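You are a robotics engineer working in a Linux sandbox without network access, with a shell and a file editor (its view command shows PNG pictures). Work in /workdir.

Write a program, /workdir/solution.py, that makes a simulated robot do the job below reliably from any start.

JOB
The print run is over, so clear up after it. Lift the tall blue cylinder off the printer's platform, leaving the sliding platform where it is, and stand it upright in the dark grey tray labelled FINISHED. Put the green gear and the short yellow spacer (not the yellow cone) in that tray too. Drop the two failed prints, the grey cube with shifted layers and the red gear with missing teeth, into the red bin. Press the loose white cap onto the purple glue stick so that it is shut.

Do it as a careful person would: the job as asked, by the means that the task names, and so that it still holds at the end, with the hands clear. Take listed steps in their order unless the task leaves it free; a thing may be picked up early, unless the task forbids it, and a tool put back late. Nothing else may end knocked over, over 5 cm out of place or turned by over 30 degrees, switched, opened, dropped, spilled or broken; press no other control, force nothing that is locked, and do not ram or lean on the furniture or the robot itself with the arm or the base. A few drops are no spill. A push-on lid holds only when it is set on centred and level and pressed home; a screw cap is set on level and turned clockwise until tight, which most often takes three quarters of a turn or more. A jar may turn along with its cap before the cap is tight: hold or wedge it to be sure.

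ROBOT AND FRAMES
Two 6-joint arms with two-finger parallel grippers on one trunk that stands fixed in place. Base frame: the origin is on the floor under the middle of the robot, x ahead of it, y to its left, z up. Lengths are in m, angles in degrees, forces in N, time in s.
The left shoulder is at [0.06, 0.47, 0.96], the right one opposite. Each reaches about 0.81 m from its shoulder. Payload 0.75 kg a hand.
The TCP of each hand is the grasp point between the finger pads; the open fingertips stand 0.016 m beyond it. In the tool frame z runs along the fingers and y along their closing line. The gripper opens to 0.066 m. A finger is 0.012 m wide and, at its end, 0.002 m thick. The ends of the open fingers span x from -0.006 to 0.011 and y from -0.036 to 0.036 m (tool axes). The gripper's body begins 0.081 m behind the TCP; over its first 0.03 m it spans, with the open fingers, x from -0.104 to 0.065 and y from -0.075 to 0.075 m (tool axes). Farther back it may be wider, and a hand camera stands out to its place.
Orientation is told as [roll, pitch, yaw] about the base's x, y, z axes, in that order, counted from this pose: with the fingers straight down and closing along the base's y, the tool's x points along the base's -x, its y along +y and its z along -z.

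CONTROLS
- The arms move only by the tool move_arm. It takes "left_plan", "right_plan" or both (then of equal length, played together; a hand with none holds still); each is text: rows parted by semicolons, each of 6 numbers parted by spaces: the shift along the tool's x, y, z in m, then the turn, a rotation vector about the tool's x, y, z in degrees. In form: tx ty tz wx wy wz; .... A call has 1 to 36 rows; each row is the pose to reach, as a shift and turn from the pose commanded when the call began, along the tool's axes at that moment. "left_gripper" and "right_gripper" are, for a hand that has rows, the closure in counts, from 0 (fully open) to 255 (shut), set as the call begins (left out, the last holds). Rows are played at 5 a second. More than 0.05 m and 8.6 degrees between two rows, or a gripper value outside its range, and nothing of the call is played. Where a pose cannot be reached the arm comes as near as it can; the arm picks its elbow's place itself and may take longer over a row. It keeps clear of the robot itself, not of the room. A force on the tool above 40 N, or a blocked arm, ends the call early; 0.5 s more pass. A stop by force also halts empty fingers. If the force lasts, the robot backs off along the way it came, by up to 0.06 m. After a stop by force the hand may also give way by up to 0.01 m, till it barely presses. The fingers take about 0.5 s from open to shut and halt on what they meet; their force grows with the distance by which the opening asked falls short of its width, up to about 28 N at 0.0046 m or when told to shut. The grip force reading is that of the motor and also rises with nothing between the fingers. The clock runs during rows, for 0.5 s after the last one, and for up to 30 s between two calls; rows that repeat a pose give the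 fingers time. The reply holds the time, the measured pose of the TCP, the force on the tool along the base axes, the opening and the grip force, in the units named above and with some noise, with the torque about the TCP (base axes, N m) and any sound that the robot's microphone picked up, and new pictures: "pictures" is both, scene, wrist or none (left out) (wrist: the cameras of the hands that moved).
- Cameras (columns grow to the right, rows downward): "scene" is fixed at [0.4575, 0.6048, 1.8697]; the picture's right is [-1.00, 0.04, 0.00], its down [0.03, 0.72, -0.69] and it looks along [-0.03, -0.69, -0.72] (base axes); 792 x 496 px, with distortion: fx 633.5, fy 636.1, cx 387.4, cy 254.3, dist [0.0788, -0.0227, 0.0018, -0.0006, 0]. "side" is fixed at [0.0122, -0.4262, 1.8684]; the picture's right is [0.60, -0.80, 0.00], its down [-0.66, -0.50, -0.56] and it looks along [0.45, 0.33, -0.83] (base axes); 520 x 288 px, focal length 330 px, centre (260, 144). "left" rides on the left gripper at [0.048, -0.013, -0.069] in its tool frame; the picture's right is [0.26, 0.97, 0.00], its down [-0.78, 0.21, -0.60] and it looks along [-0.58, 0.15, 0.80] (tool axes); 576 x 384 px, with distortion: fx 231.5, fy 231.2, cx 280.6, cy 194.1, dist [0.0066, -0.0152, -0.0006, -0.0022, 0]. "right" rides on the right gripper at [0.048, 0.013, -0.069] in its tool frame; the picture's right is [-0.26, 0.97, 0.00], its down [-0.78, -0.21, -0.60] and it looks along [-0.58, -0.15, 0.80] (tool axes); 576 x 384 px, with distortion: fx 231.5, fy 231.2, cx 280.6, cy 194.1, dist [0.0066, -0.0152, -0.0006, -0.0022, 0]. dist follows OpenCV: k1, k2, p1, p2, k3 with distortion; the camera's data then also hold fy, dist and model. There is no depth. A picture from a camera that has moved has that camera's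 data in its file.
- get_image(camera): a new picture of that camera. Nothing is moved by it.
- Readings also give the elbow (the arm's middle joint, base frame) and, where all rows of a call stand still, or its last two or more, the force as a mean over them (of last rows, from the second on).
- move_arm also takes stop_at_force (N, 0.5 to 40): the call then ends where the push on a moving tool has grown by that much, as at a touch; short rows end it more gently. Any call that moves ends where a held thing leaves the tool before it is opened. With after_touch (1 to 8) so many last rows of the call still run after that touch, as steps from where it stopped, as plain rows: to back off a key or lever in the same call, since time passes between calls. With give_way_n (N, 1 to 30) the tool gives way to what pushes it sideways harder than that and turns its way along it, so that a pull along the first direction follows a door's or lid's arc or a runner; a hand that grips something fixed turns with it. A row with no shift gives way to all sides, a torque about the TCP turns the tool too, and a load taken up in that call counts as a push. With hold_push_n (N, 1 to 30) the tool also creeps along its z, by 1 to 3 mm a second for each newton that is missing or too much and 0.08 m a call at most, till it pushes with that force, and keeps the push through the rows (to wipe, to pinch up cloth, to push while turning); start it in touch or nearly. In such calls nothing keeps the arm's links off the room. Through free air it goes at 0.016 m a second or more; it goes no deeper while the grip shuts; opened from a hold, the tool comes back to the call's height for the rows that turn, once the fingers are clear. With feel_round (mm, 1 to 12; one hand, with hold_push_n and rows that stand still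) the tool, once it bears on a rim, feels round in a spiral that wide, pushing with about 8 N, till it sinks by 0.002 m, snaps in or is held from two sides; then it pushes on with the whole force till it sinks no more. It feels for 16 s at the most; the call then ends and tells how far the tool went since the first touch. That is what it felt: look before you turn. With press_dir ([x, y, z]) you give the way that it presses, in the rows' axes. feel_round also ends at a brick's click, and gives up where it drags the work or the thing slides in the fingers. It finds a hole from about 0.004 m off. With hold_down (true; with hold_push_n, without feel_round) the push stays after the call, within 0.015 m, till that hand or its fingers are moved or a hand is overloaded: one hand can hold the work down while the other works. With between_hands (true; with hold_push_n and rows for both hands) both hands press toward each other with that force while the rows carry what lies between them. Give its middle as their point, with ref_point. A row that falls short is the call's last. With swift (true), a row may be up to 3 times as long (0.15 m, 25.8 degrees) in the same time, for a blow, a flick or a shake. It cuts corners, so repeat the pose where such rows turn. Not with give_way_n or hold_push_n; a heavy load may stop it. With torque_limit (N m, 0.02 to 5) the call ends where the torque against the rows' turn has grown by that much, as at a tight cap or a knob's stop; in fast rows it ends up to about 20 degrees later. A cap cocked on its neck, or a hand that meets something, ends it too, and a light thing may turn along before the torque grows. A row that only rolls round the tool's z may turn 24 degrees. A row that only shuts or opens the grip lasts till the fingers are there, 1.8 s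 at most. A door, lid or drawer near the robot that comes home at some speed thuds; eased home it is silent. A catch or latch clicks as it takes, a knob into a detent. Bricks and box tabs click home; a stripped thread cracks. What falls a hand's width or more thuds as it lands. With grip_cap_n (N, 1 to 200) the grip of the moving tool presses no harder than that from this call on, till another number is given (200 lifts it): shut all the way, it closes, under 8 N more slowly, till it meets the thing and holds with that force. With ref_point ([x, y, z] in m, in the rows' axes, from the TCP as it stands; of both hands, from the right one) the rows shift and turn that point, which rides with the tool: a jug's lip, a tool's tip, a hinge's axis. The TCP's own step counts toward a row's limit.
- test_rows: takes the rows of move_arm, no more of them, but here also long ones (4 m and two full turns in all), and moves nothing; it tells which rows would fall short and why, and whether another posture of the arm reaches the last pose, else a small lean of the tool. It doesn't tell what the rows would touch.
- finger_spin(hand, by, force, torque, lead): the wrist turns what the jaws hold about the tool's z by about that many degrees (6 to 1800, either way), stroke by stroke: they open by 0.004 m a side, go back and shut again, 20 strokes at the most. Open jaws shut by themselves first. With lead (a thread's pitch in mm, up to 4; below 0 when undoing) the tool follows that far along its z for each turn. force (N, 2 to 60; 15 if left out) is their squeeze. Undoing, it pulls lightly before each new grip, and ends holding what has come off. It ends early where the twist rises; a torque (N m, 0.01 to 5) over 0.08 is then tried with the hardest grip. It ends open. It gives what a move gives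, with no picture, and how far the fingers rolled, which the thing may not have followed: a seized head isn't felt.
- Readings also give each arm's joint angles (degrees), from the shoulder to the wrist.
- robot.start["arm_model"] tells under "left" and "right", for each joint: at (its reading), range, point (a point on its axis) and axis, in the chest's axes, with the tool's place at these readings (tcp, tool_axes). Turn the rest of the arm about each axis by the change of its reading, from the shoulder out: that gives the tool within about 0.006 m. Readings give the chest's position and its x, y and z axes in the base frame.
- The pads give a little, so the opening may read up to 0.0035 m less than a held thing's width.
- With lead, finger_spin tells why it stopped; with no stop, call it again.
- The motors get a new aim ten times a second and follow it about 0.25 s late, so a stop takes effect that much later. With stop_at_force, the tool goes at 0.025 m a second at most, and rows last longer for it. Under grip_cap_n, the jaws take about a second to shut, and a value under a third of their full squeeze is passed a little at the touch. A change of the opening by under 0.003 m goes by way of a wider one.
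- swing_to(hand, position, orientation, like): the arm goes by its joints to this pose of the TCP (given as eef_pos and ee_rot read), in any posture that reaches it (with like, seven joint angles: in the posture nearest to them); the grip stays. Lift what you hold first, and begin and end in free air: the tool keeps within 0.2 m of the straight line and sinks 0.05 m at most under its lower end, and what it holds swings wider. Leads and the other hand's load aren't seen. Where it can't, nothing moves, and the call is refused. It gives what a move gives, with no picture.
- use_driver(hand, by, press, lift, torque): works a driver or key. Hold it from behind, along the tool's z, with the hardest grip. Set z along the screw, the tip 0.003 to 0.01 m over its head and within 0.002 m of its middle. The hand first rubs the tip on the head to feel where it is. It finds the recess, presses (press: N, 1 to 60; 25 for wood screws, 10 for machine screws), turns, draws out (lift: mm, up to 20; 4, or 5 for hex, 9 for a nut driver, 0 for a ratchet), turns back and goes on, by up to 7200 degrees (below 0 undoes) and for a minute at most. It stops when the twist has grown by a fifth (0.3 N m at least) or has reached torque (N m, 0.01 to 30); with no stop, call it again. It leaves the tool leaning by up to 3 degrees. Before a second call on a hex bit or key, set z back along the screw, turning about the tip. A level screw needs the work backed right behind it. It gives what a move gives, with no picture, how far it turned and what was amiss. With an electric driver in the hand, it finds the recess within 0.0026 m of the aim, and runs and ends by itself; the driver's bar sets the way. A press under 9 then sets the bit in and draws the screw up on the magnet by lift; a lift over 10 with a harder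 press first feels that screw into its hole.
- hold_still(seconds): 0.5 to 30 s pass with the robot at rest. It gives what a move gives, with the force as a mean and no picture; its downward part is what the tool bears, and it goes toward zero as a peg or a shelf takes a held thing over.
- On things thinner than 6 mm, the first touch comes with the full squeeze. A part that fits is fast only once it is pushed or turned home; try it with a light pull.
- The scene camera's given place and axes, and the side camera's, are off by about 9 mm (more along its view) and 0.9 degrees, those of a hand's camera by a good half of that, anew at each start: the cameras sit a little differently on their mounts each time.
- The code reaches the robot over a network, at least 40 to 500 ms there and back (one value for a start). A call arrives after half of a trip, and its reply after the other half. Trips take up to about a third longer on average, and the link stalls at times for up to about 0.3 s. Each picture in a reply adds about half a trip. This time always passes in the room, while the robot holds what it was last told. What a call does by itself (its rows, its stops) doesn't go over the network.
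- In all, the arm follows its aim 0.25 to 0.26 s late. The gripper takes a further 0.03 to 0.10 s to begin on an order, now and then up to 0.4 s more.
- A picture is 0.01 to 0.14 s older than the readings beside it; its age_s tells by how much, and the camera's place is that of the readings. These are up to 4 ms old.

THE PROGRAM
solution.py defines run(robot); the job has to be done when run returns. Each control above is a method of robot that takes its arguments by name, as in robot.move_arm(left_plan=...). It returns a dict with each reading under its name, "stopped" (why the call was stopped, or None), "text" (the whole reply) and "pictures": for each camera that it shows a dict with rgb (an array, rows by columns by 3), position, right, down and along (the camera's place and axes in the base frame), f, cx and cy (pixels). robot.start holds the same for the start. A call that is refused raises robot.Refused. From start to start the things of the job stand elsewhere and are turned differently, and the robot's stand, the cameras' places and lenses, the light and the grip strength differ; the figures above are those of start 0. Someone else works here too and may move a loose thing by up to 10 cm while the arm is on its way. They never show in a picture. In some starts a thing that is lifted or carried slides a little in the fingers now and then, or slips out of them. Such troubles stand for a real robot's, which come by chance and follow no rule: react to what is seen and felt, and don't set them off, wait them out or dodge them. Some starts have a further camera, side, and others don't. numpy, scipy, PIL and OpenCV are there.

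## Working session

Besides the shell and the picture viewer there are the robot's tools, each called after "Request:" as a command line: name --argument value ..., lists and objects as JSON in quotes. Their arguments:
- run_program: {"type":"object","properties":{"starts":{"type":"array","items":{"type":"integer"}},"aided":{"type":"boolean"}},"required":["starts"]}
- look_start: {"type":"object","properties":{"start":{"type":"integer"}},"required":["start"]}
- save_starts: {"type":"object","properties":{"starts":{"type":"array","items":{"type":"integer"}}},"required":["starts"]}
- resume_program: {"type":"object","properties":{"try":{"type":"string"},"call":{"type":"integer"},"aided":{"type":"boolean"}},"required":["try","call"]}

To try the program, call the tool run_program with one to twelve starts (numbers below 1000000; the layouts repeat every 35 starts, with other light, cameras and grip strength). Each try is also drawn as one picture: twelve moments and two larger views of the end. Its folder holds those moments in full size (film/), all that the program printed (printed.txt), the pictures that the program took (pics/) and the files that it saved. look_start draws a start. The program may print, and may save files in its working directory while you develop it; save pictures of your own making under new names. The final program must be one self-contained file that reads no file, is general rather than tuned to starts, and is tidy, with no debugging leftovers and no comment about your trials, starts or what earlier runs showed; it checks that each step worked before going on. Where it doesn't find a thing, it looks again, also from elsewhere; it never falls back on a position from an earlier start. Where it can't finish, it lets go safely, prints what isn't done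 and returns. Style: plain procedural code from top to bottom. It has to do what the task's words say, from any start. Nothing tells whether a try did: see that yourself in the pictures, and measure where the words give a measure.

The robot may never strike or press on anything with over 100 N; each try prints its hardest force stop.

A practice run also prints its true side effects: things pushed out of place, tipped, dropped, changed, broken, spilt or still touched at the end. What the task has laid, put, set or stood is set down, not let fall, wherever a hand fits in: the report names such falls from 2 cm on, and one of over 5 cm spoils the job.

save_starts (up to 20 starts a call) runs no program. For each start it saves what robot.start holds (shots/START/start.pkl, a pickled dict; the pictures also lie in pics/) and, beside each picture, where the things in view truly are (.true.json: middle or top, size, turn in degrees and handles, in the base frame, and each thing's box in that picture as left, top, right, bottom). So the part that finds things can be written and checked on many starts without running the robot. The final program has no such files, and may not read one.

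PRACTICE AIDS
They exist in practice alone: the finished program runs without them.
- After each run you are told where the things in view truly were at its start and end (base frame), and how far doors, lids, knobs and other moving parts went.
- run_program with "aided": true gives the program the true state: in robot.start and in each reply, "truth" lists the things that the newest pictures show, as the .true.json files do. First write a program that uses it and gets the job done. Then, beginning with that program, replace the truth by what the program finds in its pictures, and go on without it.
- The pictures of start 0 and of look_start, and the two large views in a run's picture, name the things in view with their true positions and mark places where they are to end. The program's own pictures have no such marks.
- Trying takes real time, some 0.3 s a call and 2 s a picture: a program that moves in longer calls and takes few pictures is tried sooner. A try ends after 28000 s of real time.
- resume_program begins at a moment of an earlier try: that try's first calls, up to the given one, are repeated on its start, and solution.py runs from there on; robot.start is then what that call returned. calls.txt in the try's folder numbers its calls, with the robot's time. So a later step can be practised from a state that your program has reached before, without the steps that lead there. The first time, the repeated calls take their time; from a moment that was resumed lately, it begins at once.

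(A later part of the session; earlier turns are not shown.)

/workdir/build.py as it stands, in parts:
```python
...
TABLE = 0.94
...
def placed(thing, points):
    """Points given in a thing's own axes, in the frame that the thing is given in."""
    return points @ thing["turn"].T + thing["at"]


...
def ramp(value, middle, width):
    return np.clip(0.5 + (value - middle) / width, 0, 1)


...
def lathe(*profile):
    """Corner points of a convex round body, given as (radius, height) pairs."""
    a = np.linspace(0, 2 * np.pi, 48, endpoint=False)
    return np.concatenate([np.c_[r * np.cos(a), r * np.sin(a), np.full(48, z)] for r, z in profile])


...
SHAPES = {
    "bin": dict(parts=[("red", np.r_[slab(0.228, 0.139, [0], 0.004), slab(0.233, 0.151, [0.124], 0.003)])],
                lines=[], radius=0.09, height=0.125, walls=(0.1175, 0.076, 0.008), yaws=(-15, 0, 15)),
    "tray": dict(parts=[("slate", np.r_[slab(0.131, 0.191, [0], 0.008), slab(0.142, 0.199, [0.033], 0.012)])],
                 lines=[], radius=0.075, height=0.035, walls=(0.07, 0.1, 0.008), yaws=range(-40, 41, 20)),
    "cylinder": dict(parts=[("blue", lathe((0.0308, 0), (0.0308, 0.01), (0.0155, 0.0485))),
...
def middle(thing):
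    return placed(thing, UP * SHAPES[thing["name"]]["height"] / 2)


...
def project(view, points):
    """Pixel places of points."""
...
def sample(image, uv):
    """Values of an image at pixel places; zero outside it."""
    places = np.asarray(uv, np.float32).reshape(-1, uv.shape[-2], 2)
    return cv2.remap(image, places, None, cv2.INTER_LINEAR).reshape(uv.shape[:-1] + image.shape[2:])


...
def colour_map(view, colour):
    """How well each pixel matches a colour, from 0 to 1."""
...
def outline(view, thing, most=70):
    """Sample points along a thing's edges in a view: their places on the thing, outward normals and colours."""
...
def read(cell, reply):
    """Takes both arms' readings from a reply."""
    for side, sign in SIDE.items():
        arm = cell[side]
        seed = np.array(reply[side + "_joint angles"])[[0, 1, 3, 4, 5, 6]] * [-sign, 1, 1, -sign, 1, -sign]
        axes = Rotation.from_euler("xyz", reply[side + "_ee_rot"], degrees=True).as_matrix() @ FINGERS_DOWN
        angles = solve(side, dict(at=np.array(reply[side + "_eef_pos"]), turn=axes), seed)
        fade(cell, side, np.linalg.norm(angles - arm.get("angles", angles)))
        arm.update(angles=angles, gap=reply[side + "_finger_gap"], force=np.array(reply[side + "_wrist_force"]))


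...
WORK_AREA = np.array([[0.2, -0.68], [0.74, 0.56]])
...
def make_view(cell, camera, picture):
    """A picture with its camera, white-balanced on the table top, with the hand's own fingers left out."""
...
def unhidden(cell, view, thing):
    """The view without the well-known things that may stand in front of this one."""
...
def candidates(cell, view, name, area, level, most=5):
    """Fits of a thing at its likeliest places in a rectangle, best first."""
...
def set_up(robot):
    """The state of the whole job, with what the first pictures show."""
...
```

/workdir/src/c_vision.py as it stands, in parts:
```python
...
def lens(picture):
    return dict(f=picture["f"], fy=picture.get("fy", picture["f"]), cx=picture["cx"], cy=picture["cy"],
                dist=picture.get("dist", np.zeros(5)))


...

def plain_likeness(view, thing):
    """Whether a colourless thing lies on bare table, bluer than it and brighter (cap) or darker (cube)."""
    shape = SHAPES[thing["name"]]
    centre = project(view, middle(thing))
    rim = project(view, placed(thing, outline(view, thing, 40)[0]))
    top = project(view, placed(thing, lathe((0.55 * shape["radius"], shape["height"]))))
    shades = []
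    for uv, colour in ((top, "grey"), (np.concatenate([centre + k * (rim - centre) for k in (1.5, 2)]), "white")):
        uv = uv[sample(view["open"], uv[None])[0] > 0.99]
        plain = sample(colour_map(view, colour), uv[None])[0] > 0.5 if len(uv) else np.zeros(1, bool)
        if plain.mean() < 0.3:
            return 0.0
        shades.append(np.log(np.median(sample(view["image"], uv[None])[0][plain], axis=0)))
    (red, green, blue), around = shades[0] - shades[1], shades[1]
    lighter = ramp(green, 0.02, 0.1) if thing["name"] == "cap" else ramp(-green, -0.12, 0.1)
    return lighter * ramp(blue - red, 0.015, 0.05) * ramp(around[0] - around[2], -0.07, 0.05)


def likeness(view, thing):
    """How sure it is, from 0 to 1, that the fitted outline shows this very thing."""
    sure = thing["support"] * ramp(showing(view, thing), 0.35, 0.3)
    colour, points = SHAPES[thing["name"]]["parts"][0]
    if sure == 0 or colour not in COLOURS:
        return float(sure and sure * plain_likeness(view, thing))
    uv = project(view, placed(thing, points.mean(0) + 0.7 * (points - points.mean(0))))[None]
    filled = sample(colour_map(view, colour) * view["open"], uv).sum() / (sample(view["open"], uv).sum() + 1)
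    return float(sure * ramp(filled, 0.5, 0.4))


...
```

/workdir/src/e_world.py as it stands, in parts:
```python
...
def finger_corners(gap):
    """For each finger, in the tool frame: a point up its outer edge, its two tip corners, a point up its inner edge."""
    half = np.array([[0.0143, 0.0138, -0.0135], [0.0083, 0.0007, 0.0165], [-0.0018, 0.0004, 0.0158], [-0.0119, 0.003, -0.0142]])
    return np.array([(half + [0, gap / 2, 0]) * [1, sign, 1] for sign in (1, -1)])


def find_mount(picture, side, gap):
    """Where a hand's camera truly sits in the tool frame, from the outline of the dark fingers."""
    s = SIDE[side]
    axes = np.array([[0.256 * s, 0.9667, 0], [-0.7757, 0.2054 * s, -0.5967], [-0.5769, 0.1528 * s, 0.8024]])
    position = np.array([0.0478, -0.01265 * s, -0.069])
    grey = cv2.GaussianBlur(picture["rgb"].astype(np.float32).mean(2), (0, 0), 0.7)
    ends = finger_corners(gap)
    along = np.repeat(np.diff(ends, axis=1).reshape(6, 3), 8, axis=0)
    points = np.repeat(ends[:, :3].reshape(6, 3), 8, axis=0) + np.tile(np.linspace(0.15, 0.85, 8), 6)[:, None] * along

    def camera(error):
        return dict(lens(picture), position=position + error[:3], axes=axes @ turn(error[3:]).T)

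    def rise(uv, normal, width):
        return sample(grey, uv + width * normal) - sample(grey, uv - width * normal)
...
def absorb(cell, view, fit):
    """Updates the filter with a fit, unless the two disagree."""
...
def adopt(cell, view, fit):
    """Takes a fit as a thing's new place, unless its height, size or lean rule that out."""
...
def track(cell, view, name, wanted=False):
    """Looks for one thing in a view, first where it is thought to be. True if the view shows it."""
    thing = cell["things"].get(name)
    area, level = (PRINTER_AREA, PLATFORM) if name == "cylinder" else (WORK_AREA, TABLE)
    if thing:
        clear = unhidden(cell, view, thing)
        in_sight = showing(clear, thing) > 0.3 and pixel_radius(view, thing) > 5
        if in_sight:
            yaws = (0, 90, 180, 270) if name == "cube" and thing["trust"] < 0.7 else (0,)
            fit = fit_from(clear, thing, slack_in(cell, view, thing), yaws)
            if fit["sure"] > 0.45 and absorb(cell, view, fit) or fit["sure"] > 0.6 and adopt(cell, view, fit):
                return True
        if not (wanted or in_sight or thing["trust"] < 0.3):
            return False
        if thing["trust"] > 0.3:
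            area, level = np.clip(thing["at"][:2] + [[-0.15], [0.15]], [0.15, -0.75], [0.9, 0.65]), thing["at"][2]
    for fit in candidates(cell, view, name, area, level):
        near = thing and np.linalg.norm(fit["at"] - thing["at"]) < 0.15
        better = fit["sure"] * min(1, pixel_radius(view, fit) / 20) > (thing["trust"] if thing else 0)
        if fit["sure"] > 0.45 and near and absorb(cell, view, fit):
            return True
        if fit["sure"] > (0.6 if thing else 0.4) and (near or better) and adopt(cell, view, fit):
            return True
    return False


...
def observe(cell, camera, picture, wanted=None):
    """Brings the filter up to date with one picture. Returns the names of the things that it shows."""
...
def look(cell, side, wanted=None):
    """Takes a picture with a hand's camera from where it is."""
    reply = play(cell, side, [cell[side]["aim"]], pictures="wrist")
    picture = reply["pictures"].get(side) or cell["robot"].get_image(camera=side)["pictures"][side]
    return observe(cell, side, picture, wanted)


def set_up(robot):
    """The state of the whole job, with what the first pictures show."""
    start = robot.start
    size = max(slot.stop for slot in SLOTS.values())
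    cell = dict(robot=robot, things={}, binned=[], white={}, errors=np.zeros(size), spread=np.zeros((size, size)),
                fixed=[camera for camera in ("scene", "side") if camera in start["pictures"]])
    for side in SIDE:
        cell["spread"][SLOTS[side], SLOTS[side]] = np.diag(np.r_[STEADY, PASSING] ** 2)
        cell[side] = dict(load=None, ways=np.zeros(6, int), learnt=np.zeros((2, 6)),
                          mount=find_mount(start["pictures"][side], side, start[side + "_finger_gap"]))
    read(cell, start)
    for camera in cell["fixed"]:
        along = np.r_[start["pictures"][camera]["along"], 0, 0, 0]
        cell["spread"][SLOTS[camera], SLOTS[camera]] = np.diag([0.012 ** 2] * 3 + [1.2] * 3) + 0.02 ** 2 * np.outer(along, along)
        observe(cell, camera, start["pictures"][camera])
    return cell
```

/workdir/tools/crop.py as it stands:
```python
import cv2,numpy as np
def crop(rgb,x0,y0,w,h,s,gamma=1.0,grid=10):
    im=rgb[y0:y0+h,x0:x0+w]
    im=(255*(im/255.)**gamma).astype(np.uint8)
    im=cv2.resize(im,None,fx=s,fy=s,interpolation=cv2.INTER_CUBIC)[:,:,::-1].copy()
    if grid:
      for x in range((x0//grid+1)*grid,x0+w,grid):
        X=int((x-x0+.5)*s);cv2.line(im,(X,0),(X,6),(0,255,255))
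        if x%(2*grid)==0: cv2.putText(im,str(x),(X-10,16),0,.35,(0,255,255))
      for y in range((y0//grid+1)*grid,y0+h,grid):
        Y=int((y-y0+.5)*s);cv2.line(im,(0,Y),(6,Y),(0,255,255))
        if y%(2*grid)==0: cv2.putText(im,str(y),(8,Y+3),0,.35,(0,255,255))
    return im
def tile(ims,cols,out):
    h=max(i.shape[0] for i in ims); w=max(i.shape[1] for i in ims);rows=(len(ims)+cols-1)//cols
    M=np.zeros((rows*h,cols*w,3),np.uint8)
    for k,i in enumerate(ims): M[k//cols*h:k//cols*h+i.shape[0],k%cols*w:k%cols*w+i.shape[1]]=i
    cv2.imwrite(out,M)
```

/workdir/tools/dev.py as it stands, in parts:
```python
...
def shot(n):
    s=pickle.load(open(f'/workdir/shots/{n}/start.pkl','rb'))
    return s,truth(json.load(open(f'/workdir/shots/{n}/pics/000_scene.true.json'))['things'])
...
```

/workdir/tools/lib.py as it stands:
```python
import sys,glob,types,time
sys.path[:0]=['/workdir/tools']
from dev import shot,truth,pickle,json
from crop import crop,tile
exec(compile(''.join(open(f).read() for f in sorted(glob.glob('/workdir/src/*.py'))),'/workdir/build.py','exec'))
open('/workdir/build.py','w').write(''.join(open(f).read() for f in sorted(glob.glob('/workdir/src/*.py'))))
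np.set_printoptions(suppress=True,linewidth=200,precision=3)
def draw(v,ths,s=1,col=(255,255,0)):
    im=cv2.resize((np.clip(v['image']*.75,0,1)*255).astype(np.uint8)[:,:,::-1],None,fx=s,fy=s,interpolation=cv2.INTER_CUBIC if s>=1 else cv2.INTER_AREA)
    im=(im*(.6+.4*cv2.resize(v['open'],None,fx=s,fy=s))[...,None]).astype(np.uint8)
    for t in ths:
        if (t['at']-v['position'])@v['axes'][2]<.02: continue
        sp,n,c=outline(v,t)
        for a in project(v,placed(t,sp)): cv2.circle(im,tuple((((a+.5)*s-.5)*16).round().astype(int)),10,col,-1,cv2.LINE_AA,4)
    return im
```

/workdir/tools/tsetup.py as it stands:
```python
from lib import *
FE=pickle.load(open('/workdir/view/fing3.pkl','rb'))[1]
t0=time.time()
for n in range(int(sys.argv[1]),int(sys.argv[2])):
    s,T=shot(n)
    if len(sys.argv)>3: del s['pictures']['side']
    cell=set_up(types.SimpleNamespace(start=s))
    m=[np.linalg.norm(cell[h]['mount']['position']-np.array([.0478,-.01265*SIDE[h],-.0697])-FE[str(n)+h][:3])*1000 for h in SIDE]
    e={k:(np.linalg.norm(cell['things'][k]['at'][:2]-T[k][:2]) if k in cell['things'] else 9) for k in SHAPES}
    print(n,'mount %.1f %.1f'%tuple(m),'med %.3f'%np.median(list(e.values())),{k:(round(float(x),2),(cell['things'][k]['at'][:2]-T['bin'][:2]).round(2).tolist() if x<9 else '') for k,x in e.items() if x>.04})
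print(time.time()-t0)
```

View /workdir/view/a.png

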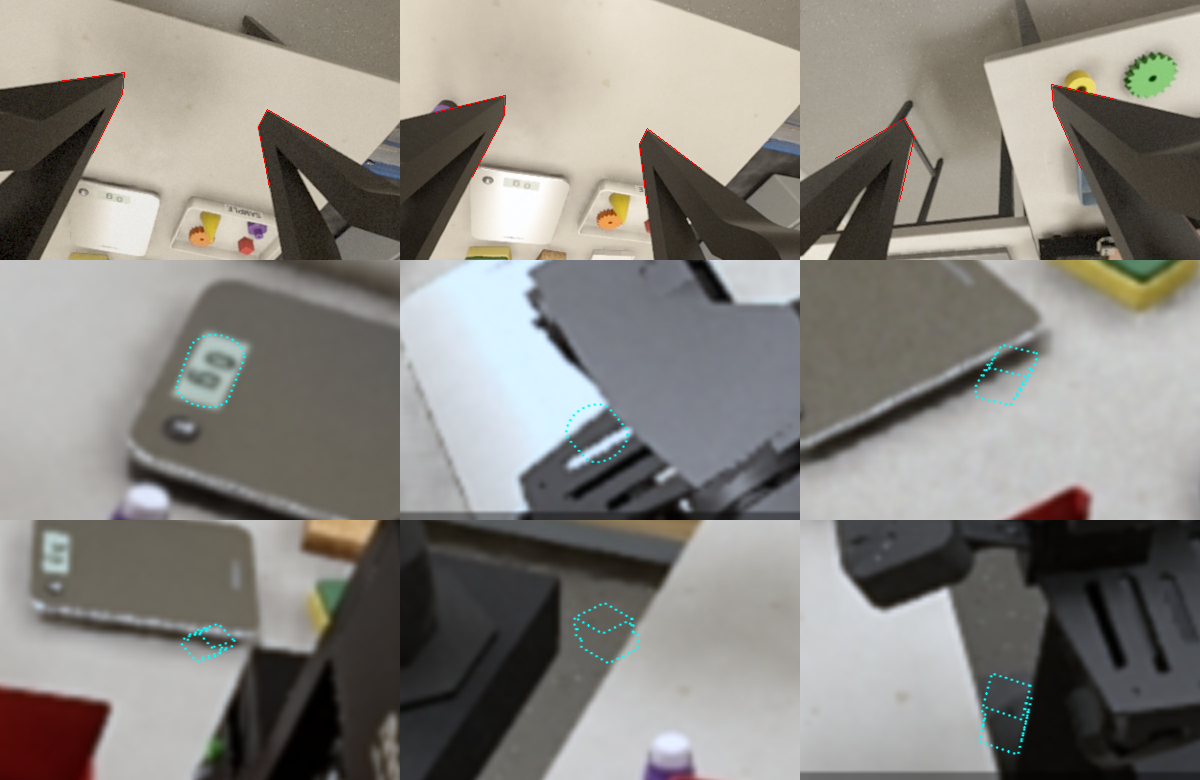

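```bash
cd /workdir; cat > /tmp/a.py <<'E'
import sys;sys.path[:0]=['/workdir/tools']
import lib
from lib import *
def feats(view,thing):
    shape = SHAPES[thing["name"]]
    centre = project(view, middle(thing))
    rim = project(view, placed(thing, outline(view, thing, 40)[0]))
    top = project(view, placed(thing, lathe((0.55 * shape["radius"], shape["height"]))))
    out=[]
    for uv, colour in ((top, "grey"), (np.concatenate([centre + k * (rim - centre) for k in (1.5, 2)]), "white")):
        uv = uv[sample(view["open"], uv[None])[0] > 0.99]
        if not len(uv): return None
        plain = sample(colour_map(view, colour), uv[None])[0] > 0.5
        if plain.mean()<.2: return None
        px=sample(view["image"], uv[None])[0]
        out.append((np.log(np.median(px[plain], axis=0)),plain.mean(),np.log(px[:,1]+.02).std()))
    (t,pt,st),(a,pa,sa)=out;d=t-a
    return [thing['support'],d[1],d[2]-d[0],d[2]-d[1],t[1],a[1],a[2]-a[0],pa,st]
lib.plain_likeness=lambda v,t:1.
R=[]
for n in range(40):
    s,T=shot(n);cell=set_up(types.SimpleNamespace(start=s))
    for k in ('cube','cap'): cell['things'].pop(k,None)
    off=np.mean([cell['things'][k]['at'][:2]-T[k][:2] for k in ('red gear','green gear','stick') if k in cell['things']],0)
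    for c in ('scene','side','left','right'):
        v=make_view(cell,c,s['pictures'][c])
        for k in ('cube','cap'):
            for f in candidates(cell,v,k,WORK_AREA,TABLE,8):
                x=feats(unhidden(cell,v,f),f)
                if x and f['sure']>.35: R.append((k,c,n,np.linalg.norm(f['at'][:2]-T[k][:2]-off)<(.025 if c[0]=='s' else .04),x))
pickle.dump(R,open('view/feat.pkl','wb'))
print('sup dG dB-R dB-G topG ringG ringtint plain std')
for k in ('cube','cap'):
    for ok in (True,False):
        X=np.array([r[4] for r in R if r[0]==k and r[3]==ok]);print(k,ok,len(X),[sum(r[0]==k and r[3]==ok and r[1]==c for r in R) for c in ('scene','side','left','right')]);print(np.percentile(X,[0,5,25,50,75,95,100],axis=0))
E
python3 /tmp/a.py
```

```text
sup dG dB-R dB-G topG ringG ringtint plain std
cube True 82 [np.int64(39), np.int64(29), np.int64(0), np.int64(14)]
[[ 0.357 -0.783 -0.06  -0.031 -0.807 -0.614 -0.087  0.331  0.011]
 [ 0.727 -0.23   0.062  0.037 -0.374 -0.293 -0.026  0.683  0.017]
 [ 0.853 -0.176  0.091  0.061 -0.265 -0.13  -0.008  0.917  0.028]
 [ 0.9   -0.137  0.115  0.074 -0.236 -0.084  0.001  0.954  0.042]
 [ 0.923 -0.105  0.127  0.082 -0.173 -0.035  0.011  0.991  0.067]
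 [ 0.941 -0.016  0.145  0.09  -0.129  0.023  0.023  1.     0.134]
 [ 0.948  0.237  0.216  0.131 -0.056  0.059  0.047  1.     0.205]]
cube False 866 [np.int64(217), np.int64(247), np.int64(194), np.int64(208)]
[[ 0.35  -1.363 -0.243 -0.165 -1.568 -0.833 -0.237  0.201  0.002]
 [ 0.365 -0.725 -0.08  -0.05  -1.083 -0.666 -0.114  0.286  0.012]
 [ 0.441 -0.087  0.001 -0.002 -0.466 -0.464 -0.056  0.563  0.044]
 [ 0.535  0.062  0.027  0.012 -0.076 -0.169 -0.017  0.804  0.098]
 [ 0.677  0.211  0.096  0.045  0.045 -0.043  0.002  0.951  0.174]
 [ 0.867  0.476  0.192  0.094  0.24   0.043  0.045  1.     0.457]
 [ 0.985  0.806  0.355  0.269  0.359  0.268  0.169  1.     0.998]]
cap True 73 [np.int64(34), np.int64(33), np.int64(6), np.int64(0)]
[[ 0.354 -0.048 -0.003  0.007 -0.292 -0.32  -0.06   0.367  0.001]
 [ 0.689  0.1    0.075  0.034  0.011 -0.248 -0.047  0.798  0.002]
 [ 0.832  0.221  0.116  0.061  0.191 -0.118 -0.029  0.964  0.005]
 [ 0.867  0.305  0.138  0.071  0.237 -0.072 -0.017  1.     0.01 ]
 [ 0.912  0.368  0.162  0.085  0.268 -0.029 -0.008  1.     0.017]
 [ 0.94   0.471  0.201  0.108  0.298  0.006  0.005  1.     0.109]
 [ 0.974  0.555  0.293  0.189  0.314  0.045  0.027  1.     0.253]]
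cap False 726 [np.int64(225), np.int64(265), np.int64(133), np.int64(103)]
[[ 0.35  -0.827 -0.235 -0.118 -0.995 -0.736 -0.232  0.217  0.   ]
 [ 0.364 -0.335 -0.052 -0.038 -0.604 -0.626 -0.114  0.491  0.005]
 [ 0.427 -0.07   0.001 -0.003 -0.305 -0.447 -0.059  0.717  0.028]
 [ 0.546  0.089  0.039  0.014 -0.118 -0.22  -0.024  0.879  0.076]
 [ 0.679  0.237  0.089  0.044 -0.003 -0.085  0.001  0.971  0.142]
 [ 0.846  0.541  0.176  0.085  0.208  0.053  0.049  1.     0.241]
 [ 0.973  0.727  0.322  0.213  0.414  0.351  0.246  1.     0.792]]
```

```bash
cd /workdir; python3 - <<'E'
s=open('src/c_vision.py').read()
a=s.index("def plain_likeness");b=s.index("def likeness")
s=s[:a]+'''def plain_likeness(view, thing):
    """Whether a colourless thing is an even patch on bare table: bluer than it, and brighter (cap) or darker (cube)."""
    shape = SHAPES[thing["name"]]
    centre = project(view, middle(thing))
    rim = project(view, placed(thing, outline(view, thing, 40)[0]))
    face = project(view, placed(thing, lathe((0.55 * shape["radius"], shape["height"]))))
    ring = np.concatenate([centre + k * (rim - centre) for k in (1.5, 2)])
    face, ring = (uv[sample(view["open"], uv[None])[0] > 0.99][None] for uv in (face, ring))
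    if min(face.size, ring.size) < 16:
        return 0.0
    bare = sample(colour_map(view, "white"), ring)[0] > 0.5
    if bare.mean() < 0.35:
        return 0.0
    face = np.log(sample(view["image"], face)[0] + 0.01)
    table = np.log(np.median(sample(view["image"], ring)[0][bare], axis=0) + 0.01)
    red, green, blue = np.median(face, axis=0) - table
    if thing["name"] == "cap":
        shade = ramp(green, 0.08, 0.12) * ramp(green + table[1], -0.2, 0.2)
    else:
        shade = ramp(-abs(green + 0.17), -0.27, 0.14)
    tint = ramp(blue - green, 0.025, 0.04) * ramp(blue - red, 0.04, 0.06) * ramp(table[0] - table[2], -0.07, 0.05)
    return shade * tint * ramp(-face[:, 1].std(), -0.18, 0.14) * ramp(bare.mean(), 0.5, 0.3) * ramp(table[1], -0.5, 0.25)


'''+s[b:]
open('src/c_vision.py','w').write(s)
s=open('src/e_world.py').read()
s=s.replace('''def find_mount(picture, side, gap):
    """Where a hand's camera truly sits in the tool frame, from the outline of the dark fingers."""''','''def find_mount(pictures, side):
    """Where a hand's camera truly sits in the tool frame, from the outline of the dark, open fingers."""''')
s=s.replace('''    grey = cv2.GaussianBlur(picture["rgb"].astype(np.float32).mean(2), (0, 0), 0.7)
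    ends = finger_corners(gap)''','''    grey = cv2.GaussianBlur(np.float32([picture["rgb"] for picture in pictures]).mean((0, 3)), (0, 0), 0.7)
    ends = finger_corners(FULL_GAP)''')
s=s.replace("dict(lens(picture), position=position + error","dict(lens(pictures[0]), position=position + error")
s=s.replace('''    return observe(cell, side, picture, wanted)
''','''    arm = cell[side]
    if len(arm["album"]) < 4 and arm["gap"] > FULL_GAP - 0.0004:
        arm["album"].append(picture)
        arm["mount"] = find_mount(arm["album"], side)
    return observe(cell, side, picture, wanted)
''')
s=s.replace('''        cell[side] = dict(load=None, ways=np.zeros(6, int), learnt=np.zeros((2, 6)),
                          mount=find_mount(start["pictures"][side], side, start[side + "_finger_gap"]))
''','''        album = [start["pictures"][side]]
        cell[side] = dict(load=None, ways=np.zeros(6, int), learnt=np.zeros((2, 6)), album=album, mount=find_mount(album, side))
''')
s=s.replace('''            if fit["sure"] > 0.45 and absorb(cell, view, fit) or fit["sure"] > 0.6 and adopt(cell, view, fit):
''','''            if thing["trust"] > 0.5 and fit["support"] > 0.65:
                fit["sure"] = max(fit["sure"], 0.5)
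            if fit["sure"] > 0.45 and absorb(cell, view, fit) or fit["sure"] > 0.6 and adopt(cell, view, fit):
''')
open('src/e_world.py','w').write(s)
E
python3 tools/tsetup.py 0 40 | grep -v "{}" & python3 tools/tsetup.py 0 40 x | grep -v "{}" > /tmp/o2; wait; cat /tmp/o2
```

```text
4 mount 0.5 0.6 med 0.007 {'cap': (9.0, '')}
7 mount 0.5 0.7 med 0.006 {'cube': (9.0, '')}
11 mount 0.6 0.7 med 0.027 {'cube': (9.0, '')}
14 mount 0.6 0.6 med 0.010 {'cube': (9.0, ''), 'cap': (9.0, '')}
19 mount 0.5 0.5 med 0.012 {'cube': (9.0, '')}
27 mount 0.6 0.7 med 0.011 {'cap': (9.0, '')}
41.57022476196289
3 mount 0.5 0.7 med 0.030 {'cylinder': (9.0, '')}
4 mount 0.5 0.6 med 0.014 {'cylinder': (9.0, ''), 'cap': (9.0, '')}
5 mount 0.7 0.7 med 0.035 {'stick': (0.04, [0.02, 0.27]), 'cap': (0.04, [-0.15, 0.14])}
7 mount 0.5 0.7 med 0.013 {'cube': (9.0, '')}
11 mount 0.6 0.7 med 0.027 {'cube': (9.0, '')}
12 mount 0.5 0.6 med 0.024 {'bin': (9.0, ''), 'stick': (9.0, '')}
13 mount 0.4 0.6 med 0.012 {'tray': (9.0, '')}
14 mount 0.6 0.6 med 0.010 {'cube': (9.0, ''), 'cap': (9.0, '')}
16 mount 0.7 0.6 med 0.016 {'cylinder': (9.0, ''), 'cap': (9.0, '')}
17 mount 0.5 0.5 med 0.034 {'cylinder': (9.0, '')}
19 mount 0.5 0.5 med 0.014 {'cube': (9.0, '')}
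22 mount 0.5 0.6 med 0.012 {'stick': (9.0, '')}
25 mount 0.5 0.6 med 0.019 {'stick': (9.0, ''), 'cap': (9.0, '')}
27 mount 0.6 0.7 med 0.034 {'cylinder': (0.04, [0.17, -0.28]), 'cube': (9.0, ''), 'cap': (9.0, '')}
28 mount 0.6 0.7 med 0.015 {'cylinder': (9.0, '')}
36 mount 0.5 0.5 med 0.023 {'cube': (9.0, ''), 'cap': (9.0, '')}
38 mount 0.4 0.5 med 0.014 {'tray': (9.0, ''), 'spacer': (0.95, [0.11, 0.57]), 'cube': (9.0, '')}
39 mount 0.4 0.4 med 0.037 {'tray': (0.05, [0.02, -0.28]), 'cylinder': (0.05, [0.18, -0.27]), 'stick': (0.04, [0.13, 0.18])}
32.203773498535156
```

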